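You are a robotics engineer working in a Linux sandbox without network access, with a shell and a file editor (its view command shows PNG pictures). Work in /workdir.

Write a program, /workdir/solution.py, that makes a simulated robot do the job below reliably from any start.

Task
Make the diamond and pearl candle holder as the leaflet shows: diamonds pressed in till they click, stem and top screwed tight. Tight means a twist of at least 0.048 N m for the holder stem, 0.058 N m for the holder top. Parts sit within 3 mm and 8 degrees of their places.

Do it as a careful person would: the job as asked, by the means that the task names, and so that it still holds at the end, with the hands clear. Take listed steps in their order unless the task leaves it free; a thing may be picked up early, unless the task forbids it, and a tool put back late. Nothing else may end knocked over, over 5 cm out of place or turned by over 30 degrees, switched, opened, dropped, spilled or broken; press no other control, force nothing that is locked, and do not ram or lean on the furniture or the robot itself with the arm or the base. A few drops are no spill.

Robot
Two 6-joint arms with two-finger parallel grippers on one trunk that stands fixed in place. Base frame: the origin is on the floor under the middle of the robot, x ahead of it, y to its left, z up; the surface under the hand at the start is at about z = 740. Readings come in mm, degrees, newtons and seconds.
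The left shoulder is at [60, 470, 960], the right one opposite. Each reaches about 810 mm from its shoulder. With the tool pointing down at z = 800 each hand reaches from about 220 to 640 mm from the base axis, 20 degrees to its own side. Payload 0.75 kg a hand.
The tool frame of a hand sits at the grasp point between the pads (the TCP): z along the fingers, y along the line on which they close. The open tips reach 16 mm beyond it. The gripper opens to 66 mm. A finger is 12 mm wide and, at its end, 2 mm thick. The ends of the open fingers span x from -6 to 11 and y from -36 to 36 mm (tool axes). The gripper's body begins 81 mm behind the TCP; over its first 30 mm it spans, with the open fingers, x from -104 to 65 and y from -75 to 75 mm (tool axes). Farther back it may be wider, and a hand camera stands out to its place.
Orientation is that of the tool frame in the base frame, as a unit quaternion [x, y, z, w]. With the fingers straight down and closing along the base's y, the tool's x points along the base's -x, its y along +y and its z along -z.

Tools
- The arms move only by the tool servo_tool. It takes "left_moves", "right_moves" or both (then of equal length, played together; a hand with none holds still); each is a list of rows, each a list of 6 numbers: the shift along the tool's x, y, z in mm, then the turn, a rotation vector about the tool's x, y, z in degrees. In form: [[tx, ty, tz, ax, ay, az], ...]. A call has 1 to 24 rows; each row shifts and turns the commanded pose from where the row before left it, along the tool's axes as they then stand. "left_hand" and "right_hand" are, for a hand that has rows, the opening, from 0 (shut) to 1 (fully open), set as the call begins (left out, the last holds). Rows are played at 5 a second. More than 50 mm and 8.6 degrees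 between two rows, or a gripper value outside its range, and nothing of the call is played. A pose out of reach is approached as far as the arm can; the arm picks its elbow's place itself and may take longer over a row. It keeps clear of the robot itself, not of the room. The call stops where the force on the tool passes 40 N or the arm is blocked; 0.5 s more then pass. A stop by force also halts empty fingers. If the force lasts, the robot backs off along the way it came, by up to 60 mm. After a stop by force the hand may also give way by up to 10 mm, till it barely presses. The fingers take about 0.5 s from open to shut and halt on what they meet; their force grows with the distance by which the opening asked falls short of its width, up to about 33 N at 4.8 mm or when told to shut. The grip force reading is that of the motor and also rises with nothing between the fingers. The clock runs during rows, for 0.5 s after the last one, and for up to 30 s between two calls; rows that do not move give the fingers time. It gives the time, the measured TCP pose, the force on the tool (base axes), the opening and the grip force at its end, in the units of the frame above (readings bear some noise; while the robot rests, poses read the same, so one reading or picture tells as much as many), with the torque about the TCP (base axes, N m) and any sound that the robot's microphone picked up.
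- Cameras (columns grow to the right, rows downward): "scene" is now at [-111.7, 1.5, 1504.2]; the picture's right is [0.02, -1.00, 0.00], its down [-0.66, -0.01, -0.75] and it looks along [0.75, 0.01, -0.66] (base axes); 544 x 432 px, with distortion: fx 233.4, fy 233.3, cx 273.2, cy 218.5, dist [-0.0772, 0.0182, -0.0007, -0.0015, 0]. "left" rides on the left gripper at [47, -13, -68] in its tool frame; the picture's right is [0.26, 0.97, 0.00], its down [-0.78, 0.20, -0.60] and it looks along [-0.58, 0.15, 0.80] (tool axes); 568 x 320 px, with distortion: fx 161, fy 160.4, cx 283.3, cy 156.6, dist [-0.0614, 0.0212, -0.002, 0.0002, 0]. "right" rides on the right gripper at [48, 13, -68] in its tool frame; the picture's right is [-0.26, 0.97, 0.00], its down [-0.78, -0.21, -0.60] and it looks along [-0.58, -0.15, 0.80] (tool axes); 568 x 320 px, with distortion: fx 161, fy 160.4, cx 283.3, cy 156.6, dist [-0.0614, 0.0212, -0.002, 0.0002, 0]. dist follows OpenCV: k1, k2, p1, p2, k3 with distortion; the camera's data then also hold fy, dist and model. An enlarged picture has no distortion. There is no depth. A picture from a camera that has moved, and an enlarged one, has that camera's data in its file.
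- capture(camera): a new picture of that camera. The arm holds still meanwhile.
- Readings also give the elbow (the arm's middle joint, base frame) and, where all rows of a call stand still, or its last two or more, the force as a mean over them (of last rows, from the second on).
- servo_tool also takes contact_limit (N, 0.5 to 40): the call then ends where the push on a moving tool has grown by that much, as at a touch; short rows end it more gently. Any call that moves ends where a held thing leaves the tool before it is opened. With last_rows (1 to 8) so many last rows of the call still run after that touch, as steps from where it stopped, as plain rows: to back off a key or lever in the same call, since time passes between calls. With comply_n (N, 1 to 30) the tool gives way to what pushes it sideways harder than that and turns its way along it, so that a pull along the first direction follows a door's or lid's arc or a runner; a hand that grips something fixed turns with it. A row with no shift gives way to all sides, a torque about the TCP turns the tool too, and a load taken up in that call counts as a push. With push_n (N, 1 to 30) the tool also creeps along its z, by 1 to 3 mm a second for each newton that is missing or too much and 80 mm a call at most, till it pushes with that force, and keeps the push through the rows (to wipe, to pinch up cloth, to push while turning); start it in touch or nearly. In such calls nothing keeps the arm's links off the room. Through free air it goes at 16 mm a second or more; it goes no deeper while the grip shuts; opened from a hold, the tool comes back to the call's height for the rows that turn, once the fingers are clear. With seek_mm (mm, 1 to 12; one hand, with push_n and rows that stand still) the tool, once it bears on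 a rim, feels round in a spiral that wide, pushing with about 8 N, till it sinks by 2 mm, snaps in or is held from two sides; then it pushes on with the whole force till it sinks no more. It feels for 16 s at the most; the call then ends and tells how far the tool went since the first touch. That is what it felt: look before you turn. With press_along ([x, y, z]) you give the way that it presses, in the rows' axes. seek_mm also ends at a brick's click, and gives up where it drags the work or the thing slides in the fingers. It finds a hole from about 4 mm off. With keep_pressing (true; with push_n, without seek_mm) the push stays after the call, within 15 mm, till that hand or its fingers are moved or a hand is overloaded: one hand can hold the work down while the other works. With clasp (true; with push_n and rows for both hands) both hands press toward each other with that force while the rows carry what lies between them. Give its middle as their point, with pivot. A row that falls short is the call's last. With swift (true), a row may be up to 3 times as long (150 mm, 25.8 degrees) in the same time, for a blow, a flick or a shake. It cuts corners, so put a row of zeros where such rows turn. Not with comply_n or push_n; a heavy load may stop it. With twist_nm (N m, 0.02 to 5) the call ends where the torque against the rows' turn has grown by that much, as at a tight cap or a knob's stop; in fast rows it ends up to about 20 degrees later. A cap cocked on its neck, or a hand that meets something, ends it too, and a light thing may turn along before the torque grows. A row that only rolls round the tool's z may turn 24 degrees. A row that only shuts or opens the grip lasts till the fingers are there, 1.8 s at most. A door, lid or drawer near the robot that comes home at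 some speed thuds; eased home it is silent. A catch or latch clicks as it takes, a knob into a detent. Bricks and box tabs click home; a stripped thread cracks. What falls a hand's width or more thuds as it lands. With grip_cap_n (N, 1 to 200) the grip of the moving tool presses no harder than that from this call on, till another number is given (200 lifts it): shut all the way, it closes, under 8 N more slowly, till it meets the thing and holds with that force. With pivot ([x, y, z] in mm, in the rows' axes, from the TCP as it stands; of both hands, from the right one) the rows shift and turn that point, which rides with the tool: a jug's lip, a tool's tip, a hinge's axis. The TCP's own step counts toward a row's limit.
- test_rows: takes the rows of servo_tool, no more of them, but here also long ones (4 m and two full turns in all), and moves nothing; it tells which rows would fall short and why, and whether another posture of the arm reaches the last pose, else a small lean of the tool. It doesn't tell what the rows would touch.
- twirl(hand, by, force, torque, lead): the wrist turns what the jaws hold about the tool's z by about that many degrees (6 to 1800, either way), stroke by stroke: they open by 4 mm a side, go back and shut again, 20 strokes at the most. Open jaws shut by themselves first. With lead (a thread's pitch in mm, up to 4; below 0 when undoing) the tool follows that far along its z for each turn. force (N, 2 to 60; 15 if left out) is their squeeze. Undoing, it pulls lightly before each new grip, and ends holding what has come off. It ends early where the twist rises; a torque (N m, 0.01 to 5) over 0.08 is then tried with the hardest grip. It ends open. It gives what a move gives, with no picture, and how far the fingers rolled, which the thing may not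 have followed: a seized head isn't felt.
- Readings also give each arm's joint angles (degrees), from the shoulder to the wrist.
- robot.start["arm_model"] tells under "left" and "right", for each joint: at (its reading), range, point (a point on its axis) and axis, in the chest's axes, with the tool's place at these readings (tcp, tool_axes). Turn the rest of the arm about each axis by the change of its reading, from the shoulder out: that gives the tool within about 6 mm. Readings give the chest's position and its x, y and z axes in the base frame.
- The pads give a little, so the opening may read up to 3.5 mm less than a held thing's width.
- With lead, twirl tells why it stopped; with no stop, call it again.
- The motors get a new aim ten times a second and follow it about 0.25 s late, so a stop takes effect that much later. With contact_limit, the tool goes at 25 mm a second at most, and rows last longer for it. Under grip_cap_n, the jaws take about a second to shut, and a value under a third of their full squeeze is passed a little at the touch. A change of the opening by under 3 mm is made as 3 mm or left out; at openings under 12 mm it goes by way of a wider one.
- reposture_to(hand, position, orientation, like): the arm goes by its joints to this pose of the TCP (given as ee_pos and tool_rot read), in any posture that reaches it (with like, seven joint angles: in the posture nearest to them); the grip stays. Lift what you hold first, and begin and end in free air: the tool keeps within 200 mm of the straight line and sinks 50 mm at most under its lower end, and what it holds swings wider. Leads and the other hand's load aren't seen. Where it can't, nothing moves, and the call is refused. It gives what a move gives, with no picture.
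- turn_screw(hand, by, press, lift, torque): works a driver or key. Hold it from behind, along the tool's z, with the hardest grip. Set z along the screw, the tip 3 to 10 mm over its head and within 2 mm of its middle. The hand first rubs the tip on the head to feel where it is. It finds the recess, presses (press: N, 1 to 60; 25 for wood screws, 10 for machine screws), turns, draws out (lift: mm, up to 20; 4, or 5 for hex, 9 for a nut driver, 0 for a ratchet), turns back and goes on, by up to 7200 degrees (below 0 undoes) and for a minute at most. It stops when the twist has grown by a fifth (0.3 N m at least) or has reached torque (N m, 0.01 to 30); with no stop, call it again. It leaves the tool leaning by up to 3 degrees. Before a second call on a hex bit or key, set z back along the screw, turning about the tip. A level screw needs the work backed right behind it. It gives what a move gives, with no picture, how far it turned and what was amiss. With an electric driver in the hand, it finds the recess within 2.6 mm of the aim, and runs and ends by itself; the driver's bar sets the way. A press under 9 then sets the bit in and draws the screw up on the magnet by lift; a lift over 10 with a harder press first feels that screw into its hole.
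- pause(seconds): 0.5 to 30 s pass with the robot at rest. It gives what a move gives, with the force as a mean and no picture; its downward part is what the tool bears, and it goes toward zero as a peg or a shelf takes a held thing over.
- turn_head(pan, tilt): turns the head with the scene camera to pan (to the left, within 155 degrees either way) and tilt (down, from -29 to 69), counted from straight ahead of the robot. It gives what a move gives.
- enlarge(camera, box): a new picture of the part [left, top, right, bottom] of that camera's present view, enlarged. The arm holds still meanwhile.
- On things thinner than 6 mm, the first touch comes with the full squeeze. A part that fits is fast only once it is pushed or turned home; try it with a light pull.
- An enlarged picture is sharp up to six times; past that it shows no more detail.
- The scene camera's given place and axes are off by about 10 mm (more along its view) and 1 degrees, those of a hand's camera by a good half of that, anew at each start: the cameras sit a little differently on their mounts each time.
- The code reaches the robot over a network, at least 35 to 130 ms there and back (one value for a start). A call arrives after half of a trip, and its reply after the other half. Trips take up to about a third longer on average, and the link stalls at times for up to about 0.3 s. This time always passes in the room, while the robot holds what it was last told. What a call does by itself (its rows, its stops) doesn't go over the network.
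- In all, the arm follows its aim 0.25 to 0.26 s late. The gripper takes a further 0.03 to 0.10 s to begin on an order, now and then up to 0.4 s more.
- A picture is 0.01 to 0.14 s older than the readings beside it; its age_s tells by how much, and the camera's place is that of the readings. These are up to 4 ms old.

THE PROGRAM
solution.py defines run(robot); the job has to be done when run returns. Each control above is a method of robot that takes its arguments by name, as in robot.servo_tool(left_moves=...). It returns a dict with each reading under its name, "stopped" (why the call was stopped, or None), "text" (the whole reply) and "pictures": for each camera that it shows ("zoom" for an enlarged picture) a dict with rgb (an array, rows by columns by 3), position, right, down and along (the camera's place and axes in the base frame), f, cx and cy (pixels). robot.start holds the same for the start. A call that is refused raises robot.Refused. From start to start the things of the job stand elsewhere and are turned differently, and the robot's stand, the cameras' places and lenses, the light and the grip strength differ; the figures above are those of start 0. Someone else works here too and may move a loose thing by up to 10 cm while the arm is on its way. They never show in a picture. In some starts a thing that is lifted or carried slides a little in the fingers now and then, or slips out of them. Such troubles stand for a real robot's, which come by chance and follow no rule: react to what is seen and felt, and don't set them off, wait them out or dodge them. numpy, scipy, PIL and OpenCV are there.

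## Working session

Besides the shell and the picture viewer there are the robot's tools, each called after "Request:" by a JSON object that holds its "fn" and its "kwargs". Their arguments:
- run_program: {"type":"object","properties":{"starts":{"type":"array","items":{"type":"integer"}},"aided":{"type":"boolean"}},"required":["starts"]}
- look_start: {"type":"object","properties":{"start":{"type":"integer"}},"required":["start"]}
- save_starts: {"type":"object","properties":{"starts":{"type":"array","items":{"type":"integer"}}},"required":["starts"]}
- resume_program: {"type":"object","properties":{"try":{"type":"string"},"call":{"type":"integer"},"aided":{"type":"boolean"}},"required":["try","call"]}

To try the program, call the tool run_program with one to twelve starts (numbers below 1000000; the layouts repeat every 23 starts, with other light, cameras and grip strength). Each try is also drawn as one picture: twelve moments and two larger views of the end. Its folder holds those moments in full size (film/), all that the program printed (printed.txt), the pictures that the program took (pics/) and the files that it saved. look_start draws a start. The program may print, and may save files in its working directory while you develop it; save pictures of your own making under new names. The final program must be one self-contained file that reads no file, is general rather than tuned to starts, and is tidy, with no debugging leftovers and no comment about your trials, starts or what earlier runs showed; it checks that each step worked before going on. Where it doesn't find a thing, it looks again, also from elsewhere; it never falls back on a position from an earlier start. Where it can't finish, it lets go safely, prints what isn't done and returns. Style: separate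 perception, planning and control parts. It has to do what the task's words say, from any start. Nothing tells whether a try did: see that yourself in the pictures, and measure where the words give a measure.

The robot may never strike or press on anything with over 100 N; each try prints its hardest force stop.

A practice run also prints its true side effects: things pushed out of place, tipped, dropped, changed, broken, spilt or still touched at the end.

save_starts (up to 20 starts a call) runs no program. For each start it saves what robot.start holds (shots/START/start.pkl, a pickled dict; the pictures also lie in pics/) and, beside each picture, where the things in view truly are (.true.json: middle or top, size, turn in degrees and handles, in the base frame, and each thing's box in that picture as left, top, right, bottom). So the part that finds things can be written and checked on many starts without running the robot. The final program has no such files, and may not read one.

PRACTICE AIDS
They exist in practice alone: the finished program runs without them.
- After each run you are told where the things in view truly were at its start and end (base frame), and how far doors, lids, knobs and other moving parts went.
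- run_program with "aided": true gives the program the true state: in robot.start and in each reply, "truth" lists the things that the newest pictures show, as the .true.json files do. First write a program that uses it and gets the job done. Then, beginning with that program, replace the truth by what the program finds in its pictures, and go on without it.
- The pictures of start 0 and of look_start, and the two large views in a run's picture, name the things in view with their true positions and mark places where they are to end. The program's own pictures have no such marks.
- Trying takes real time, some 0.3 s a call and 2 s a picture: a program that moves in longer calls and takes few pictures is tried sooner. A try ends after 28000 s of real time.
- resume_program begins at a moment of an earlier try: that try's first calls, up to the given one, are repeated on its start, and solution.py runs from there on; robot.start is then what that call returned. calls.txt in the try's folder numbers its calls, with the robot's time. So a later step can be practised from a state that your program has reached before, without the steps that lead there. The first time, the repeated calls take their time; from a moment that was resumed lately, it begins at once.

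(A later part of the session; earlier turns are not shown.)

```bash
cd /workdir; cat src/20_vision* src/35_closeups*
```

```text
# ======================================================================================
# Perception: pictures and the fitting of shapes to their edges
# ======================================================================================


class View:
    """One picture with its lens and the pose `T` of its camera (x right, y down, z ahead)."""

    def __init__(self, picture, camera, tool=None, joints=None, gap=None):
        self.camera, self.tool, self.joints, self.gap = camera, tool, joints, gap
        self.rgb = np.asarray(picture["rgb"])
        self.height, self.width = self.rgb.shape[:2]
        self.focal = np.array([picture["f"], picture.get("fy", picture["f"])], float)
        self.centre = np.array([picture["cx"], picture["cy"]], float)
        self.distortion = np.array(picture.get("dist", np.zeros(5)), float)
        axes = np.array([picture["right"], picture["down"], picture["along"]], float).T
        self.stated = pose(Rotation.from_matrix(axes).as_matrix(), picture["position"])
        self.T = self.stated
        self.turn = np.eye(4)  # of the picture's axes from the camera's, where it has been redrawn
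        self.hand = None

    @cached_property
    def gray(self):
        return cv2.cvtColor(self.rgb, cv2.COLOR_RGB2GRAY).astype(np.float32)

    @cached_property
    def gradient(self):
        """The slope of the brightness, or where that is steeper of the pink and purple hue."""
        slopes = []
        for layer in (self.gray, self.rgb @ np.float32([0.3, -0.6, 0.3])):
            smooth = cv2.GaussianBlur(layer, (0, 0), 0.9)
            slopes.append(np.dstack([cv2.Sobel(smooth, cv2.CV_32F, *d, scale=1 / 8) for d in ((1, 0), (0, 1))]))
        light, hue = ((slope**2).sum(2, keepdims=True) for slope in slopes)
        return np.where(hue > np.maximum(light, 2.0), slopes[1], slopes[0])

    @cached_property
    def grain(self):
        """Size of the gradients that noise alone makes."""
        return max(float(np.percentile(np.linalg.norm(self.gradient, axis=2), 35)), 0.25)

    @cached_property
    def sharpness(self):
        """By how many grains an edge is steeper than its surroundings; small for shadows."""
        broad = cv2.GaussianBlur(self.gradient, (0, 0), 2.5)
        return (np.linalg.norm(self.gradient, axis=2) - 1.15 * np.linalg.norm(broad, axis=2)) / self.grain

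    @property
    def eye(self):
        return self.T[:3, 3]

    def project(self, points, T=None):
        T = self.T if T is None else T
        v = (np.asarray(points, float) - T[:3, 3]) @ T[:3, :3]
        depth = np.maximum(v[..., 2], 1.0)
        x, y = np.clip(v[..., 0] / depth, -3, 3), np.clip(v[..., 1] / depth, -3, 3)
        k1, k2, p1, p2, _ = self.distortion
        r = x * x + y * y
        k = 1 + k1 * r + k2 * r * r
        u = x * k + 2 * p1 * x * y + p2 * (r + 2 * x * x)
        w = y * k + p1 * (r + 2 * y * y) + 2 * p2 * x * y
        return np.stack([u, w], -1) * self.focal + self.centre

    def ray(self, pixel):
        """Direction in the base frame of a pixel of an enlarged picture."""
        flat = (np.asarray(pixel, float) - self.centre) / self.focal
        return unit(np.concatenate([flat, np.ones_like(flat[..., :1])], -1) @ self.T[:3, :3].T)

    def on_plane(self, pixel, height):
        ray = self.ray(pixel)
        return self.eye + ray * ((height - self.eye[2]) / ray[..., 2])[..., None]

    def scale(self, point):
        """Pixels per millimetre at a point."""
        return self.focal[0] / max((point - self.eye) @ self.T[:3, 2], 1.0)

    def contains(self, pixels, border=3):
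        u, v = pixels[..., 0], pixels[..., 1]
        return (u >= border) & (v >= border) & (u < self.width - border) & (v < self.height - border)

    def covered(self, points, margin=1.0, behind=True):
        """Which points the camera's own hand hides; with `behind`, also those that have it as backdrop."""
        if self.hand is None:
            return np.zeros(len(points), bool)
        eye, ends = transform(inverse(self.hand), self.eye), transform(inverse(self.hand), points)
        length = np.linalg.norm(ends - eye, axis=1)
        reach = np.full(len(ends), 125.0) if behind else np.minimum(length - 2 * margin - 1, 125.0)
        along = 25 + (reach[:, None] - 25) * np.linspace(0, 1, 40)
        samples = eye + unit(ends - eye)[:, None] * along[..., None]
        return finger_distance(samples, self.gap).min(1) < margin


def sample(image, pixels):
    """Image values at an array of fractional pixel positions."""
    flat = pixels.reshape(-1, pixels.shape[-2], 2).astype(np.float32)
    parts = [cv2.remap(image, flat[i:i + 30000], None, cv2.INTER_LINEAR) for i in range(0, len(flat), 30000)]
    return np.concatenate(parts).reshape(pixels.shape[:-1] + image.shape[2:])


def blobs(mask, least):
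    """The pixels (column, row) of each connected part of a mask that has at least so many, largest first."""
    count, labels, stats, _ = cv2.connectedComponentsWithStats(mask.astype(np.uint8))
    found = []
    for k in sorted(range(1, count), key=lambda k: -stats[k, 4]):
        left, top, width, height, area = stats[k]
        if area >= least:
            found.append(np.argwhere(labels[top:top + height, left:left + width] == k)[:, ::-1] + [left, top])
    return found


def disc(radius):
    size = 2 * int(round(radius)) + 1
    return cv2.getStructuringElement(cv2.MORPH_ELLIPSE, (size, size))


def opened(mask, radius):
    return cv2.morphologyEx(mask.astype(np.uint8), cv2.MORPH_OPEN, disc(radius)) > 0


def closed(mask, radius):
    return cv2.morphologyEx(mask.astype(np.uint8), cv2.MORPH_CLOSE, disc(radius)) > 0


def hull(view, points):
    return cv2.convexHull(np.rint(view.project(points)).astype(np.int32))


def silhouette(view, points):
    return cv2.fillConvexPoly(np.zeros((view.height, view.width), np.uint8), hull(view, points), 1) > 0


@dataclass
class Rim:
    """A circular edge about a body's z axis, seen from above (`face` 1), below (-1) or both (0)."""

    radius: float
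    height: float
    face: int = 0
    centre: tuple = (0.0, 0.0)
    contrast: int = 0


@dataclass
class Shape:
    """What a thing looks like: the outline of some convex solids and some rims inside it."""

    solids: list
    rims: list = field(default_factory=list)
    contrast: int = 0  # 1 where the outside is known to be the brighter side, -1 the darker
    spacing: float = 1.2

    def contour(self, view, T):
        """Edge points in the body's frame, their pixels, outward normals in the picture and contrasts."""
        eye = transform(inverse(T), view.eye)
        ahead = unit(-eye)
        plane = turn_onto(Z, ahead)[:, :2]

        def flatten(points):
            d = points - eye
            return 1000 * (d @ plane) / np.maximum(d @ ahead, 1.0)[:, None]

        hulls = []
        for corners in self.solids:
            flat = flatten(corners)
            order = cv2.convexHull(flat.astype(np.float32), returnPoints=False)[:, 0]
            hulls.append((corners[order], flat[order]))
        depths = [np.linalg.norm(corners.mean(0) - eye) for corners in self.solids]
        points, tangents, contrast = [], [], []
        for i, (corners, _) in enumerate(hulls):
            sides = np.roll(corners, -1, 0) - corners
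            ends = np.cumsum(np.linalg.norm(sides, axis=1))
            at = np.arange(self.spacing / 2, ends[-1], self.spacing)
            k = np.searchsorted(ends, at)
            P = corners[k] + sides[k] - unit(sides[k]) * (ends[k] - at)[:, None]
            keep = np.ones(len(P), bool)
            for j, (_, flat) in enumerate(hulls):
                if depths[j] < depths[i]:
                    keep &= ~inside_convex(flat, flatten(P))
            points.append(P[keep])
            tangents.append(unit(sides[k])[keep])
            contrast.append(np.full(keep.sum(), self.contrast))
        for rim in self.rims:
            above = 1 if eye[2] > rim.height else -1
            if rim.face * above >= 0:
                P = circle(rim.radius, rim.height, int(2 * np.pi * rim.radius / self.spacing), rim.centre)
                points.append(P)
                tangents.append(-above * unit(np.cross(Z, P - [*rim.centre, rim.height])))
                contrast.append(np.full(len(P), rim.contrast))
        points, tangents, contrast = np.vstack(points), np.vstack(tangents), np.concatenate(contrast)
        pixels = view.project(transform(T, points))
        along = unit(view.project(transform(T, points + 0.1 * tangents)) - pixels)
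        return Contour(points, pixels, np.c_[along[:, 1], -along[:, 0]], contrast)


def inside_convex(polygon, points):
    sides = np.roll(polygon, -1, 0) - polygon
    d = points[:, None] - polygon
    return (sides[:, 0] * d[..., 1] - sides[:, 1] * d[..., 0] > 0).all(1)


@dataclass
class Contour:
    points: np.ndarray
    pixels: np.ndarray
    normals: np.ndarray
    contrast: np.ndarray

    def __len__(self):
        return len(self.points)

    def where(self, keep):
        return Contour(self.points[keep], self.pixels[keep], self.normals[keep], self.contrast[keep])


def visible_contour(view, shape, T, hidden=None):
    contour = shape.contour(view, T)
    points = transform(T, contour.points)
    keep = view.contains(contour.pixels) & ~(hidden or View.covered)(view, points)
    return contour.where(keep)


def edge_strength(view, pixels, normals, contrast):
    """How clearly the picture changes across the given normals, in units of its grain."""
    g = sample(view.gradient, pixels)
    across = g[..., 0] * normals[..., 0] + g[..., 1] * normals[..., 1]
    along = g[..., 0] * normals[..., 1] - g[..., 1] * normals[..., 0]
    across = np.where(contrast == 0, np.abs(across), across * contrast)
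    return np.maximum(across - 1.2 * np.abs(along), 0) / view.grain


def saturate(strength, half=4.0):
    return strength**2 / (strength**2 + half**2)


def nearest_edges(view, contour, reach):
    """For each contour point the distance in pixels to the likeliest edge, and a weight for it."""
    step = max(0.5, reach / 24)
    offsets = np.arange(-reach - step, reach + 1.5 * step, step)
    pixels = contour.pixels[:, None] + offsets[:, None] * contour.normals[:, None]
    s = edge_strength(view, pixels, contour.normals[:, None], contour.contrast[:, None])
    s *= view.contains(pixels, 2)
    low, mid, high = s[:, :-2], s[:, 1:-1], s[:, 2:]
    merit = np.log1p(mid / 2) * ((mid >= low) & (mid > high)) * np.exp(-0.7 * (offsets[1:-1] / reach) ** 2)
    k, i = merit.argmax(1), np.arange(len(s))
    a, b, c = low[i, k], mid[i, k], high[i, k]
    distance = offsets[k + 1] + step * np.clip(0.5 * (a - c) / np.minimum(a - 2 * b + c, -1e-6), -1, 1)
    return distance, saturate(b) * (merit[i, k] > 0)


def nudged(T, step):
    """A pose turned about its origin (degrees, base axes) and shifted."""
    return pose(rotation(step[:3]) @ T[:3, :3], T[:3, 3] + step[3:])


def difference(T, origin):
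    """The step that `nudged` needs to take `origin` to `T`."""
    return np.r_[rotation_vector(T[:3, :3] @ origin[:3, :3].T), T[:3, 3] - origin[:3, 3]]


@dataclass
class Fit:
    T: np.ndarray
    support: float  # share of the visible contour that lies on an edge
    information: np.ndarray
    count: int

    @property
    def merit(self):
        """Grows with each edge point that is explained and falls with each that is missing."""
        return (self.support - 0.3) * self.count


LOOSE = (5, 5, 5, 20, 20, 20)


def fit_shape(views, shape, T, doubt, reaches=(3, 2, 1.2, 0.8), hidden=None, prior=None):
    """Moves a shape onto the edges in some views.

    `doubt` tells how far it may stray from `prior` (or `T`): a covariance, or the spreads of three angles
    and three distances, in base axes. `reaches` are the search distances, in mm, of the successive rounds.
    """
    prior = T if prior is None else prior
    doubt = np.asarray(doubt, float)
    stiffness = np.linalg.inv(doubt if doubt.ndim == 2 else np.diag(doubt**2))
    for reach in reaches:
        found = [edge_equations(view, shape, T, reach, hidden) for view in views]
        if not any(found):
            return Fit(T, 0.0, np.zeros((6, 6)), 0)
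        J, gap, clarity, tolerance, precision = map(np.concatenate, zip(*filter(None, found)))
        offset, step = difference(T, prior), np.zeros(6)
        for widen in (3, 2, 1.4, 1, 1):
            w = clarity * precision / (1 + ((gap - J @ step) / (widen * tolerance)) ** 2) ** 2
            information = (J.T * w) @ J
            step = np.linalg.solve(information + stiffness, (J.T * w) @ gap - stiffness @ offset)
        T = nudged(T, step)
    return Fit(T, float(np.mean(clarity * (np.abs(gap - J @ step) < 1.5 * tolerance))), information, len(gap))


def edge_equations(view, shape, T, reach, hidden):
    """For each contour point: how it moves with the pose, how far its edge lies, and what that is worth."""
    contour = visible_contour(view, shape, T, hidden)
    if len(contour) < 6:
        return None
    points = transform(T, contour.points)
    scale = view.scale(points.mean(0))
    gap, clarity = nearest_edges(view, contour, max(reach * scale, 2.0))
    slope = np.stack([((view.project(points + 0.05 * e) - contour.pixels) * contour.normals).sum(1) / 0.05
                      for e in (X, Y, Z)], 1)
    J = np.c_[np.radians(np.cross(points - T[:3, 3], slope)), slope]
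    tolerance = max(reach * scale / 3, 0.6)
    precision = 1 / max(0.25 * scale, 0.5, tolerance) ** 2
    return J, gap, clarity, np.full(len(gap), tolerance), np.full(len(gap), precision)


def locate(view, shape, T, doubt, finest, hidden=None):
    """Like `fit_shape` for a pose that is only roughly known: tries several starts and keeps the best."""
    values, vectors = np.linalg.eigh(doubt[3:, 3:])
    spread = math.sqrt(values.sum())
    starts = [np.zeros(6)]
    if spread > 3 * finest:
        for k in (1, 2):
            step = doubt[:, 3:] @ vectors[:, k] / math.sqrt(values[k])
            starts += [step * share for share in (-1.5, -0.7, 0.7, 1.5)]
    reaches = [finest * k for k in (16, 10, 6, 3.5) if finest * k < 4 * spread] + [2 * finest, 1.3 * finest, finest]
    fits = [fit_shape([view], shape, nudged(T, step), 9 * doubt, reaches, hidden, T) for step in starts]
    return max(fits, key=lambda fit: fit.support * min(fit.count, 60))


class EdgeMap:
    """A reduced picture that tells, for each of some directions, how near an edge of that direction runs."""

    DIRECTIONS = 12

    def __init__(self, view, shrink):
        self.view, self.shrink = view, shrink
        dx, dy = (np.clip(10 * view.gradient[..., k] / view.grain, -3e4, 3e4).astype(np.int16) for k in (0, 1))
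        rows, columns = np.nonzero((cv2.Canny(dx, dy, 22, 35, L2gradient=True) > 0) & (view.sharpness > 1.5))
        gradient = view.gradient[rows, columns]
        maps = np.zeros((self.DIRECTIONS, int(view.height * shrink) + 2, int(view.width * shrink) + 2), np.float32)
        at = self.direction(gradient), *self.cells(np.c_[rows, columns]).T
        np.maximum.at(maps, at, saturate(view.sharpness[rows, columns], 3.0))
        maps = np.maximum(maps, 0.8 * np.maximum(np.roll(maps, 1, 0), np.roll(maps, -1, 0)))
        for layer in maps:
            near = cv2.dilate(layer, np.ones((3, 3)))
            layer[:] = np.maximum.reduce([layer, 0.85 * near, 0.45 * cv2.dilate(near, disc(1))])
        self.maps = maps - 0.1 - cv2.blur(maps.mean(0), (7, 7))
        for end in finger_ends(view.gap) if view.hand is not None else ():
            self.erase(cv2.dilate(silhouette(view, transform(view.hand, end)).astype(np.uint8), disc(3)))

    def direction(self, normals):
        return np.rint(np.arctan2(normals[:, 1], normals[:, 0]) / np.pi * self.DIRECTIONS).astype(int) % self.DIRECTIONS

    def cells(self, pixels):
        return np.rint(pixels * self.shrink).astype(int)

    def erase(self, mask):
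        """Makes some pixels count neither for nor against a match."""
        rows, columns = self.cells(np.argwhere(mask)).T
        self.maps[:, rows, columns] = 0

    def scores(self, contour, moves):
        """The mean match of a contour after each of some moves, in pixels."""
        moves = self.cells(moves)
        low, size = moves.min(0), np.ptp(moves, axis=0) + 1
        corners = self.cells(contour.pixels) + low
        total = np.zeros(size[::-1], np.float32)
        for (x, y), direction in zip(corners.tolist(), self.direction(contour.normals).tolist()):
            left, top = max(-x, 0), max(-y, 0)
            patch = self.maps[direction, y + top:max(y + size[1], 0), x + left:max(x + size[0], 0)]
            total[top:top + patch.shape[0], left:left + patch.shape[1]] += patch
        return total[moves[:, 1] - low[1], moves[:, 0] - low[0]] / max(len(contour), 1)


def match_shape(edge_maps, shape, poses, shifts):
    """For each pose the shift, out of many, that suits the edges best: (score, share, pose), best first."""
    found, moves = [], {}
    for T in poses:
        total, count = np.zeros(len(shifts), np.float32), 0
        for edges in edge_maps:
            view, key = edges.view, (edges, *T[:3, 3].round(-1))
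            if key not in moves:
                moves[key] = view.project(T[:3, 3] + shifts) - view.project(T[:3, 3])
            contour = shape.contour(view, T)
            total += edges.scores(contour.where(slice(None, None, len(contour) // 120 + 1)), moves[key]) * len(contour)
            count += len(contour)
        found.append((float(total.max()), float(total.max()) / count, shifted(T, shifts[total.argmax()])))
    return sorted(found, key=lambda match: -match[0])


# ======================================================================================
# Perception: exact poses, from the hands' cameras
# ======================================================================================


def edge_maps(views, point, cell):
    return [EdgeMap(view, min(1 / (cell * view.scale(point)), 1.0)) for view in views]


def grid(span, step):
    return np.arange(-round(span / step), round(span / step) + 1) * step


def spins(kind):
    """Turns about its own axis after which a part looks different."""
    return [pose(rotation(Z * spin)) for spin in ((0, 9, 18, 27) if kind is DIAMOND else (0,))]


def blocked(eye, points, solids):
    """Which points some solids hide."""
    length = np.linalg.norm(eye - points, axis=1)
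    rays, hidden = (eye - points) / length[:, None], np.zeros(len(points), bool)
    for solid in solids:
        size = math.hypot(solid.half[0], solid.half[2]) + solid.padding + 1
        offset = solid.T[:3, 3] - points
        along = (offset * rays).sum(1)
        near = np.nonzero((offset**2).sum(1) - along**2 < size**2)[0]
        steps = np.clip(along[near, None] + grid(size, 2.5), 0.5, length[near, None])
        samples = points[near, None] + rays[near, None] * steps[..., None]
        hidden[near] |= (solid.distance(samples.reshape(-1, 3)).reshape(steps.shape) < 1.0).any(1)
    return hidden


@dataclass
class Group:
    """The shape of some parts that are joined, as far as they and other parts leave it in sight."""

    parts: list
    others: list

    def contour(self, view, T):
        eye, pieces = transform(inverse(T), view.eye), []
        for part in self.parts:
            contour = part.kind.shape.contour(view, T @ part.T)
            contour.points = transform(part.T, contour.points)
            screens = [solid for other in self.parts + self.others if other is not part for solid in other.screens()]
            pieces.append(contour.where(~blocked(eye, contour.points, screens)))
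        return Contour(*map(np.concatenate, zip(*[vars(piece).values() for piece in pieces])))


def measure_part(views, part, scene, span=13.0):
    """The fit of a part that is only roughly placed, from views in different directions."""
    kind, cell = part.kind, float(np.clip(part.kind.radius / 30, 0.55, 1.0))
    orientations = kind.orientations(max(4.2, kind.radius / 7))
    heights = grid(12, 1.0) if len(views) > 1 else (0,)
    shifts = box(grid(span, cell * 1.3), grid(span, cell * 1.3), heights)
    lowest = TABLE + min(map(kind.height, kind.rests)) - 3
    shifts = shifts[part.position[2] + shifts[:, 2] > min(lowest, part.position[2] - 1)]
    matches = match_shape(edge_maps(views, part.position, cell), kind.shape,
                          [pose(R, part.position) for R in orientations], shifts)
    starts, turning = [T for score, _, T in matches[:3] if score >= 0.93 * matches[0][0]] or [matches[0][2]], 10.0
    holes = transform(scene.stands[DIAMOND_STAND], STAND_HOLES)
    if kind in (DIAMOND, STEM) and np.linalg.norm((holes - starts[0][:3, 3])[:, :2], axis=1).min() < 4:
        starts, turning = [next(T for _, _, T in matches if T[2, 2] > 0.99)], 0.3
    doubt = (turning, turning, 10, 3, 3, 3) if kind is not FOOT else (0.1, 0.1, 5, 3, 3, 3)
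    reaches = np.array([3, 2, 1.3, 1]) * cell
    return max((fit_shape(views, kind.shape, T @ spin, doubt, reaches) for T in starts for spin in spins(kind)),
               key=lambda fit: fit.merit)


def is_pink(view, part):
    red, green, _ = np.median(view.rgb[silhouette(view, part.outline(-3))], axis=0)
    return red > 1.28 * green


def confirm_part(view, part, others=(), spread=1.5):
    """The fit of a part that is expected at a certain pose."""
    shape = Group([Part(part.kind, np.eye(4))], [other.moved(inverse(part.T)) for other in others])
    shifts = box(grid(2.5 * spread, 0.6), grid(2.5 * spread, 0.6), (0,))
    T = match_shape(edge_maps([view], part.position, 0.6), shape, [part.T], shifts)[0][2]
    doubt = (1, 1, 8, spread, spread, 0.5)
    return max((fit_shape([view], shape, T @ spin, doubt, (1.5, 1, 0.7), prior=part.T @ spin) for spin in spins(part.kind)),
               key=lambda fit: fit.merit)


def measure_held(view, held):
    """The fit, in the tool's frame, of a part between the fingers, which may have slid or swung there."""
    kind, pads = held.kind, pose(position=(PAD_MIDDLE, 0, 9))
    poses = [view.hand @ pads @ pose(rotation(Y * swing)) @ inverse(pads) @ held.T for swing in grid(18, 3)]
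    expected, R = view.hand @ held.T, view.hand[:3, :3]
    shifts = np.vstack([unit([1, 0, 0.55]) * slide + Y * side for slide in grid(8, 0.5) for side in grid(1, 0.5)])
    matches = match_shape(edge_maps([view], expected[:3, 3], 0.6), kind.shape, poses, shifts @ R.T)
    start = max(matches, key=lambda m: m[0] - 0.005 * abs(m[0]) * angle_between(m[2][:3, 2], expected[:3, 2]))[2]
    sideways = 8.0 if kind.ball else 2.0
    doubt = np.zeros((6, 6))
    doubt[:3, :3] = R @ np.diag([sideways, 6.0, sideways]) ** 2 @ R.T + 64 * np.outer(start[:3, 2], start[:3, 2])
    doubt[3:, 3:] = R @ np.diag([2.5, 0.6 if kind.ball else 1.0, 2.5]) ** 2 @ R.T
    fit = max((fit_shape([view], kind.shape, T @ spin, doubt, (2, 1.3, 0.9, 0.6, 0.5))
               for T in (start, expected) for spin in spins(kind)), key=lambda fit: fit.merit)
    return replace(fit, T=inverse(view.hand) @ fit.T)


def measure_holder(view, scene, others=(), span=6.0):
    """The fit of the foot, from all that is mounted on it but the diamonds."""
    T = scene.foot.T
    solid, glassy = ([seat for seat in scene.mounted if (seat.kind is DIAMOND) == which] for which in (False, True))
    shape = Group([Part(FOOT, np.eye(4))] + solid, glassy + [other.moved(inverse(T)) for other in others])
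    poses = [T @ pose(rotation(Z * turn)) for turn in grid(1.5 * span, 3)]
    start = match_shape(edge_maps([view], T[:3, 3], 0.8), shape, poses, box(grid(span, 0.8), grid(span, 0.8), (0,)))[0][2]
    start[2, 3] = TABLE
    return fit_shape([view], shape, start, (0.01, 0.01, 3, 3, 3, 0.8), (2, 1.4, 1, 0.7))
```

```bash
cd /workdir; cat src/40_routes* src/45_grasps* src/50_arm*
```

```text
# ======================================================================================
# Planning: free space and routes
# ======================================================================================


ROBOT_PLATE = Solid(pose(position=(0, 0, TABLE)), (195, 900, 105))
BARELY = 1.0  # the least margin, in degrees, with which a posture is used


def clearance(spheres, T, solids):
    """How far spheres that ride with the pose T are from the table and from some solids."""
    centres, radii = transform(T, spheres[:, :3]), spheres[:, 3]
    least = float((centres[:, 2] - radii).min()) - TABLE
    for solid in solids:
        if np.linalg.norm(solid.T[:3, 3] - T[:3, 3]) - np.linalg.norm(solid.half) - solid.padding < 260 + least:
            least = min(least, float((solid.distance(centres) - radii).min()))
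    return least


def posture(kinematics, T, margin=6.0):
    """Joint angles for a pose, if they keep away from the limits and from a straight wrist or elbow."""
    q = kinematics.solve(T) if kinematics.stretch(T) < 598 - 3 * margin else None
    if q is None or q[4] < 6 + 2 * margin or abs(q[3]) > 115 or kinematics.margin(q) < margin:
        return None
    return q


def raised(kinematics, q, height):
    """The posture with the tool at least that high, drawn in toward the shoulder if need be."""
    T = kinematics.forward(q)
    if T[2, 3] >= height:
        return q
    inward = unit((kinematics.shoulder - T[:3, 3]) * [1, 1, 0])
    for drawn in range(0, 200, 15):
        above = posture(kinematics, shifted(T, Z * (height - T[2, 3]) + inward * drawn))
        if above is not None and np.abs(above - q).max() < 90:
            return above
    return q - [0, math.degrees((height - T[2, 3]) / 500), 0, 0, 0, 0]


def joint_path(kinematics, corners, step=40.0, turn=7.5):
    """Joint angles, one for each row, through some postures."""
    path = []
    for a, b in zip(corners, corners[1:]):
        poses = [kinematics.forward(a + (b - a) * s) for s in np.linspace(0, 1, 7)]
        moves = [difference(B, A) for A, B in zip(poses, poses[1:])]
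        count = math.ceil(6 * max(max(np.linalg.norm(m[3:]) / step, np.linalg.norm(m[:3]) / turn) for m in moves))
        path += [a + (b - a) * k / count for k in range(1, count + 1)]
    return path


def plan_route(kinematics, start, goal, spheres, solids, margin=22.0):
    """The shortest of a few routes that keeps its distance, or failing that the safest of them."""
    ends = [kinematics.forward(q) for q in (start, goal)]
    rooms = [clearance(spheres, T, solids) for T in ends]

    def shortfall(q):
        T = kinematics.forward(q)
        wanted = min([margin] + [room - 1.5 + 0.2 * np.linalg.norm(T[:3, 3] - end[:3, 3]) for room, end in zip(rooms, ends)])
        return wanted - clearance(spheres, T, solids)

    options = []
    for height in (0, 70, 100, 130, 165, 200, 250):
        corners = [start] + [raised(kinematics, q, TABLE + height) for q in (start, goal)] + [goal]
        worst = max(map(shortfall, joint_path(kinematics, corners, 15.0, 7.5)), default=0.0)
        options.append((max(worst, 0.0) + height / 1000, corners))
        if worst <= 0:
            break
    return joint_path(kinematics, min(options, key=lambda option: option[0])[1])


def tool_orientations(tilts, step):
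    """Orientations with the tool pointing down or leaning by the given angles, in all directions and spins."""
    return [turn_onto(-Z, -heading(lean, tilt)) @ rotation([0, 0, spin]) @ DOWNWARD
            for tilt in tilts for lean in (range(0, 360, 45) if tilt else [0]) for spin in range(0, 360, step)]


VIEW_ORIENTATIONS = tool_orientations((0, 15, 30, 45), 20)
# Directions in the tool frame in which the hand's camera sees past or between the open fingers.
SIGHT_LINES = unit([(-0.18, 0, 1), (-0.42, 0, 1), (-0.72, 0, 1)])


def viewpoints(arm, point, distance, solids, cost, room=14.0, lines=SIGHT_LINES):
    """Postures that have a point at that distance from the hand's camera, with the directions of view.

    They come in the order of `cost`, a function of the posture and the direction.
    """
    eye, options = arm.calibration.mount(arm.side)[:3, 3], []
    for line in lines:
        aim = (eye + line * distance) * [1, 0, 1]
        for R in VIEW_ORIENTATIONS:
            T, direction = pose(R, point - R @ aim), R @ unit(aim - eye)
            if direction[2] < -0.45 and T[2, 3] > TABLE + TIP + room:
                q = posture(arm.kinematics, T)
                if q is not None:
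                    options.append((cost(q, direction), T, q, direction))
    for _, T, q, direction in sorted(options, key=lambda option: option[0]):
        if clearance(hand_spheres(arm.side, OPENING), T, solids) > room:
            yield q, direction


def effort(a, b):
    """A measure, in degrees, of how far apart two postures are."""
    return float(np.linalg.norm((a - b) * [1.5, 1.5, 1.2, 0.7, 0.7, 0.5]))


# ======================================================================================
# Planning: how to take a part, and how to put it down or in
# ======================================================================================

SITE = np.array([335.0, 0.0, TABLE])  # where both hands can work on the holder from straight above
HOVER = 14.0  # how far over the holder a part waits while both are measured
STROKE = 310.0  # degrees that the wrist turns a screwed part at a time


def cheapest(options, extra, slack=0.0):
    """The best, or within `slack` of it, of some (cost, option) pairs once a slower further cost is added."""
    best = math.inf, None
    for cost, option in sorted(options, key=lambda pair: pair[0]):
        if cost + slack >= best[0]:
            break
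        best = min(best, (cost + extra(option), option), key=lambda pair: pair[0])
    return best


def stroke_cost(arm, T, back, gap, solids):
    """What speaks against a tool pose that is reached in a straight line from `back`."""
    q, before = (posture(arm.kinematics, end, BARELY) for end in (T, shifted(T, back)))
    if q is None or before is None or np.abs(q - before).max() > 45:
        return math.inf
    spheres = hand_spheres(arm.side, round(gap))
    room = math.inf
    for share in (0, 0.15, 0.4, 1):
        room = min(room, clearance(spheres, shifted(T, back * share), solids))
        if room < -0.5:
            return math.inf
    margin = arm.kinematics.margin(q)
    awkward = np.maximum([arm.kinematics.stretch(T) - 545, 32 - q[4], 60 - 4 * q[4], 20 - margin, 60 - 12 * margin], 0).sum()
    return 6 * max(3 - room, 0) ** 2 + 0.4 * awkward + 0.03 * effort(q, arm.read_joints)


def carrying_poses(held, position, tilt):
    """Tool poses, all round, that have a held part at some place with its axis tilted by that much."""
    axis = heading(0, tilt)
    R = turn_onto(held.axis, axis)
    if tilt > 0:
        R = max((rotation(axis * roll) @ R for roll in range(0, 360, 3)), key=lambda R: -R[2, 2])
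    turned = [rotation(Z * azimuth) @ R for azimuth in range(0, 360, 10)]
    return [pose(R, position - R @ held.position) for R in turned]


def release_gap(kind):
    return min(kind.width + (8 if kind.ball else 11), OPENING)


def plan_mount(arm, held, seats, scene, gap=None):
    """The cost, and the seat and tool pose, of the best way to bring a held part to one of some seats."""
    options = []
    for seat in seats:
        place = transform(scene.foot.T, seat.position)
        nearness = 0.15 * (600 - np.linalg.norm(place - arm.kinematics.shoulder) + 100)
        options += [(nearness, (seat, T)) for T in carrying_poses(held, place + Z * seat.proud, 0)]
    solids, gap = scene.solids(), release_gap(held.kind) if gap is None else gap
    return cheapest(options, lambda o: stroke_cost(arm, o[1], Z * (o[0].entry + HOVER), gap, solids))


def upright_over(tool, held, position):
    """The nearest tool pose that has a held part upright at some place."""
    R = turn_onto(tool[:3, :3] @ held.axis, Z) @ tool[:3, :3]
    return pose(R, position - R @ held.position)


def plan_press(arm, point, solids):
    """The cost and tool pose of the best way to set the shut fingers' end on a point."""
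    options = [(tilt, pose(R, point - R @ FINGERTIPS)) for tilt in (0, 10, 20) for R in tool_orientations((tilt,), 20)]
    return cheapest(options, lambda T: stroke_cost(arm, shifted(T, Z * 4), Z * 18, 0, solids), 10)


def wound_back(arm, position, local):
    """The upright tool pose, its wrist wound back for a stroke, that has a point of the tool at some place."""
    q = arm.kinematics.solve(pose(DOWNWARD, position - DOWNWARD @ local))
    R = DOWNWARD @ rotation(Z * (0 if q is None else -STROKE / 2 - q[5] * arm.kinematics.signs[5]))
    return pose(R, position - R @ local)


def free_spots(arm, scene, without=()):
    """Some free places on the table at which a hand can lean every way."""
    spots = box(range(300, 490, 30), arm.sign * np.arange(110, 530, 30), (TABLE + 10,))
    room = np.min([solid.distance(spots) for solid in scene.solids(without)], axis=0)
    reach = np.linalg.norm((spots - arm.kinematics.shoulder)[:, :2], axis=1)
    crowded = np.maximum(170 - np.linalg.norm(spots - scene.foot.position, axis=1), 0)
    cost = 3 * np.maximum(75 - room, 0) + np.abs(reach - 410) + crowded + 1000 * (room < 40)
    return [spots[k] * [1, 1, 0] + Z * TABLE for k in np.argsort(cost)[:3]]


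def plan_set_down(arm, held, rest, spots, solids):
    """The cost and tool pose of the best way to leave a held part on the table in one of its rests."""
    kind, options = held.kind, []
    for miss in (0, 8, -8, 16) if kind.ball else (0, 6):
        tilt = abs(rest + miss)
        for rank, spot in enumerate(spots):
            poses = carrying_poses(held, spot + Z * (kind.height(tilt) + 0.8), tilt)
            lean = angle_between(poses[0][:3, 2], -Z)
            if clearance(hand_spheres(arm.side, round(release_gap(kind))), poses[0], []) > 0.5:
                options += [(1.5 * abs(miss) + 6 * rank + max(lean - 30, 0), T) for T in poses]

    def extra(T):
        cost = stroke_cost(arm, T, Z * 35, release_gap(kind), solids)
        if rest and cost < math.inf:
            part = held.moved(T)
            across = unit(np.cross(Z, part.axis))
            z = rotation(across * 40) @ -Z
            again = pose(np.c_[np.cross(-across, z), -across, z], part.position - 10 * z)
            cost += min(stroke_cost(arm, again, Z * 35, kind.width + 10, solids), 60)
        return cost

    return cheapest(options, extra, 20)


def plan_rest(arm, held, spots, solids):
    """The cost and tool pose of the set-down that leaves a held part nearest to upright."""
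    for rank, rest in enumerate(held.kind.rests):
        cost, T = plan_set_down(arm, held, rest, spots, solids)
        if T is not None:
            return 150 * (rank + 1) + cost / 2, T
    return math.inf, None


def plan_site(arm, held, scene):
    """The cost and tool pose of the best way to stand the foot where the work is done."""
    solids = scene.solids([scene.foot])
    sites = SITE + box(range(-30, 16, 15), range(-30, 31, 10), (0,))
    room = np.min([solid.distance(sites + Z * 8) for solid in solids], axis=0) - 50
    far = np.hypot(sites[:, 0] - arm.kinematics.shoulder[0], np.abs(sites[:, 1]) + abs(arm.kinematics.shoulder[1]))
    site = sites[np.argmax(2 * np.minimum(room, 25) - np.maximum(far - 548, 0) - 0.2 * np.linalg.norm(sites - SITE, axis=1))]
    options = [(0.0, T) for T in carrying_poses(held, site + Z * 0.6, 0)]
    return cheapest(options, lambda T: stroke_cost(arm, T, Z * 35, release_gap(FOOT), solids))


def mountable(held):
    """Whether a part lies in the fingers so that it can be mounted as it is."""
    return angle_between(held.axis, -Z) <= held.kind.slant + 4 and abs(held.axis[1]) < 0.3


def upright_in_hand(held):
    """The same part, with its axis turned toward the wrist if either end will do."""
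    flip = held.kind.two_ended and held.axis[2] > 0
    return Part(held.kind, held.T @ pose(rotation(X * 180))) if flip else held


@dataclass
class Grasp:
    tool: np.ndarray
    back: np.ndarray  # from there to where the approach begins
    held: Part  # in the tool's frame
    gap: float


def grasp_options(part):
    """Pairs of a cost and a grasp: the fingers close square to the axis, or on a ball in any direction."""
    kind = part.kind
    level = unit(np.cross(Z, part.axis) + 1e-9 * X)
    closings = [(0, rotation(part.axis * turn) @ level) for turn in range(0, 360, 10)]
    if kind.ball:
        closings += [(40, y) for y in map(heading, range(0, 360, 15)) if abs(y @ part.axis) > 0.25]
    top = part.outline()[:, 2].max()
    for oblique, y in closings:
        down = unit(y * y[2] - Z)
        for pitch in (0, 8, 15, 20, 25, 30, 35, 39, 42, 45, 48, 51) if abs(y[2]) < 0.45 else ():
            for z in {0: [down]}.get(pitch, [rotation(y * way * pitch) @ down for way in (1, -1)]):
                R = np.c_[np.cross(y, z), y, z]
                for rank, (height, depth) in enumerate(kind.grips):
                    T = pose(R, transform(part.T, Z * height) - R @ [PAD_MIDDLE, 0, depth])
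                    back = -down * max(top - T[2, 3] + TIP + 10, 30)
                    cost = oblique + 40 * abs(y[2]) + 0.1 * pitch + 0.7 * max(pitch - 30, 0) + 5 * rank
                    for narrow, margin in enumerate((14, 8)):
                        held = upright_in_hand(part.moved(inverse(T)))
                        yield cost + 8 * narrow, Grasp(T, back, held, min(kind.width + margin, OPENING))


def plan_grasp(arm, part, scene):
    """The cost of the best grasp, counting what has to follow it, and that grasp."""
    kind, others, own = part.kind, scene.solids([part]), part.solids()
    spots, known = free_spots(arm, scene, [part])[:1], {}

    def sequel(held):
        if kind is FOOT:
            return plan_site(arm, held, scene)[0]
        if mountable(held) and angle_between(held.axis, -Z) <= kind.slant:
            cost = plan_mount(arm, held, scene.free_seats(kind)[:2], scene)[0]
            if cost < math.inf:
                return cost / 4
        return plan_rest(arm, held, spots, others)[0]

    def least(held):
        """What follows costs at least this. A diamond's peg is in sight where it points toward the camera."""
        slant = angle_between(held.axis, -Z)
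        if kind is FOOT or slant <= kind.slant:
            return 0.0, 0.6 * angle_between(held.axis, -heading(0, 20) if kind is DIAMOND else -Z)
        return 150.0 * (1 + sum(slant > rest + 66 for rest in kind.rests)), 0.0

    def extra(grasp):
        cost = stroke_cost(arm, grasp.tool, grasp.back, grasp.gap, others + own)
        if cost == math.inf or clearance(hand_spheres(arm.side, round(kind.width + 2)), grasp.tool, own) < -1.5:
            return math.inf
        key = tuple(np.rint(np.r_[grasp.held.axis * 25, grasp.held.position]))
        if key not in known:
            known[key] = sequel(grasp.held)
        return cost + max(known[key] - least(grasp.held)[0], 0)

    return cheapest([(cost + sum(least(grasp.held)), grasp) for cost, grasp in grasp_options(part)], extra, 15)


def settled(held):
    """How a part lies once the fingers have shut on it: between them, and square to them."""
    pads = np.array([PAD_MIDDLE, 0, 9])
    grip = held.position + held.axis * ((pads - held.position) @ held.axis) * (not held.kind.ball)
    turn = turn_onto(held.axis, unit(held.axis * [1, 0, 1])) if abs(held.axis[1]) < 0.25 else np.eye(3)
    return held.moved(pose(turn, grip * [1, 0, 1] - turn @ grip))


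# ======================================================================================
# Control: the arms and cameras
# ======================================================================================

STILL = [0.0] * 6


class Arm:
    """One arm, commanded in true poses: it makes up for its joints' offsets, sag and friction."""

    # How far a joint trails its command, in degrees: with its weight (per N m) and against its travel.
    SAG = np.array([0.0, 0.136, 0.11, 0.6, 0.6, 0.0])
    DRAG = np.array([0.15, 0.17, 0.33, 0.16, 0.18, 0.2])
    DRAG_PER_LOAD = np.array([0.0, 0.077, 0.0, 0.0, 0.0, 0.0])
    GIVE = np.array([0.4, 0.2, 0.17, 0.9, 0.9, 0.0])  # degrees for each N m of a push
    SLACK = np.array([0.06, 0.06, 0.1, 0.15, 0.15, 0.4])  # errors that are not worth a move

    def __init__(self, robot, side, calibration):
        self.robot, self.side, self.calibration = robot, side, calibration
        self.sign = 1 if side == "left" else -1
        self.kinematics = calibration.kinematics[side]
        # What the joints need beyond that model, backward and forward: on the whole, and just here.
        self.trim, self.local = np.zeros((2, 6)), np.zeros((2, 6))
        self.held, self.heard, self.lens = None, "", robot.start["pictures"][side]
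        self.take(robot.start)
        self.command = self.order = None

    def take(self, reply):
        """Takes over the readings of a reply."""
        name = self.side + "_"
        self.read_pose = read_pose(reply, self.side)
        self.read_joints = np.array(reply[name + "joint angles"])[Kinematics.JOINTS]
        self.gap = reply[name + "finger_gap"]
        self.heard += str(reply.get("heard", ""))
        return reply

    @property
    def pose(self):
        return self.calibration.true_pose(self.side, self.read_pose, self.read_joints)

    @property
    def joints(self):
        rough = self.read_joints + self.calibration.joint_errors(self.side, self.read_joints)
        fine = self.kinematics.solve(self.pose, rough)
        return fine if fine is not None and np.abs(fine - rough).max() < 0.5 else rough

    def lead(self, q, way):
        """How far the command has to lie beyond q for the joints to come to rest there, travelling that way."""
        loads = self.kinematics.loads(q)
        learned = ((self.trim + self.local) * [(1 - way) / 2, (1 + way) / 2]).sum(0)
        return way * (self.DRAG + self.DRAG_PER_LOAD * np.abs(loads)) - self.SAG * loads + learned

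    def rows_for(self, order):
        """Rows that command some true joint angles."""
        self.order = order
        return self.rows_to(self.kinematics.forward(order - self.calibration.joint_errors(self.side, order)))

    def rows_to(self, target):
        """Rows that take the commanded pose to `target`, rounded as the robot rounds them."""
        step = difference(target, self.command)
        rows = []
        for left in range(math.ceil(max(np.linalg.norm(step[3:]) / 48, np.linalg.norm(step[:3]) / 8.2, 1)), 0, -1):
            move = inverse(self.command) @ blend(self.command, target, 1 / left)
            row = np.round(np.r_[move[:3, 3], rotation_vector(move[:3, :3])], 1)
            self.command = self.command @ pose(rotation(row[3:]), row[:3])
            rows.append(row.tolist())
        return rows

    def play(self, rows, gap=None, **options):
        """Plays rows, in as many calls as it takes, until one is stopped."""
        if gap is not None:
            options[self.side + "_hand"] = float(np.clip(gap / OPENING, 0, 1))
        for i in range(0, len(rows), 24):
            reply = self.take(self.robot.servo_tool(**{self.side + "_moves": rows[i:i + 24]}, **options))
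            if reply["stopped"]:
                self.command = None
                break
        return reply

    def follow(self, path, gap=None, rest=0, learn=True, **options):
        """Goes through joint angles, one row each, and learns how far the joints trailed."""
        if self.command is None:
            self.synchronise()
        start = self.joints
        path = np.array([start] + list(path))
        moving = np.abs(path - start).max(0) > self.SLACK
        before, rows, way = self.order, [], np.sign(path[-1] - start)
        self.local *= np.exp(-np.abs(path[-1] - start) / 6)
        for last, q in zip(path, path[1:]):
            way = np.where(np.abs(q - last) > 0.08, np.sign(q - last), way)
            rows += self.rows_for(np.where(moving, q + self.lead(q, way), before))
        reply = self.play(rows + [STILL] * rest or [STILL], gap, **options)
        if learn and len(path) > 1 and not reply["stopped"]:
            slow = moving & (np.abs(path[-1] - path[-2]) < 0.8)
            error = np.clip(path[-1] - self.joints, -0.5, 0.5) * [slow & (way < 0), slow & (way > 0)]
            self.local = np.clip(self.local + error, -0.6, 0.6)
            lasting = 0.2 * self.local * (error != 0) * (np.abs(path[-1] - start) > 0.5)
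            self.trim, self.local = self.trim + lasting, self.local - lasting
        return reply

    def line(self, target, step):
        """Joint angles along the straight way to a pose, `step` mm apart, as far as it is in reach."""
        start, q, path = self.pose, self.joints, []
        move = difference(target, start)
        count = math.ceil(max(np.linalg.norm(move[3:]) / step, np.linalg.norm(move[:3]) / min(step, 6), 1))
        for k in range(1, count + 1):
            q = self.kinematics.solve(blend(start, target, k / count), q)
            if q is None:
                break
            path.append(q)
        return path

    def move(self, target, step=4.0, **options):
        return self.follow(self.line(target, step), **{"rest": 1, **options})

    def descend(self, target, **options):
        """Comes onto a pose in a straight line, slowly at the end."""
        way = self.pose[:3, 3] - target[:3, 3]
        if np.linalg.norm(way) > 13:
            reply = self.move(shifted(target, unit(way) * 7), 7.0)
            if reply["stopped"]:
                return reply
        return self.move(target, 3.0, **options)

    def turn_about(self, point, angle, step, **options):
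        """Rolls the tool about a line along its z axis, keeping up its push. Returns the reply and the turn made."""
        start, q, rows = self.pose @ pose(position=point), self.joints, []
        ahead = self.order - q
        for part in np.linspace(0, angle, math.ceil(abs(angle) / step) + 1)[1:]:
            q = self.kinematics.solve(start @ pose(rotation(Z * part)) @ pose(position=-point), q)
            rows += self.rows_for(q + ahead)
        before = self.read_joints[5]
        return self.play(rows, **options), abs(self.read_joints[5] - before)

    def press(self, force, point=(0, 0, 0), rows=6, rest=2, **options):
        """Leans straight down with a point of the tool, harder by about that many newtons."""
        if self.command is None:
            self.synchronise()
        before = self.order
        extra = self.GIVE * self.kinematics.torques(self.joints, -Z * force, transform(self.pose, point))
        ramp = [row for k in range(1, rows + 1) for row in self.rows_for(before + extra * k / rows)]
        return self.play(ramp + [STILL] * rest, **options)

    def ease(self):
        """Stops leaning on anything."""
        if self.command is None:
            self.synchronise()
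        else:
            self.play(self.rows_for(self.joints + self.lead(self.joints, np.zeros(6))))

    def synchronise(self):
        """Commands the pose at which the arm stands, after a call that has changed the command by itself."""
        q = self.joints
        self.order = q + self.lead(q, np.zeros(6))
        self.command = self.kinematics.forward(self.order - self.calibration.joint_errors(self.side, q))
        self.take(self.robot.reposture_to(
            hand=self.side, position=self.command[:3, 3].tolist(),
            orientation=Rotation.from_matrix(self.command[:3, :3]).as_quat().tolist()))

    def set_gap(self, gap, rows=4, **options):
        return self.play([STILL] * rows, gap, **options)

    def view(self, picture):
        return self.calibration.place(View(picture, self.side, self.read_pose[:3, 3], self.read_joints, self.gap))

    def zoom(self, points):
        """An enlarged picture that holds some points."""
        whole = self.view(self.lens)
        whole.T = self.pose @ self.calibration.mount(self.side)
        return self.view(self.robot.enlarge(camera=self.side, box=zoom_box(whole, points))["pictures"]["zoom"])


def zoom_box(view, points):
    """The box of a whole picture, of the same proportions, to enlarge so as to see some points."""
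    pixels = view.project(points)
    low, high, size = pixels.min(0), pixels.max(0), np.array([view.width, view.height], float)
    extent = size * np.clip(((high - low) / size).max(), 1 / 6.5, 0.6)
    corner = np.clip((low + high - extent) / 2, 0, size - extent)
    return [int(round(c)) for c in (*corner, *(corner + extent))]
```

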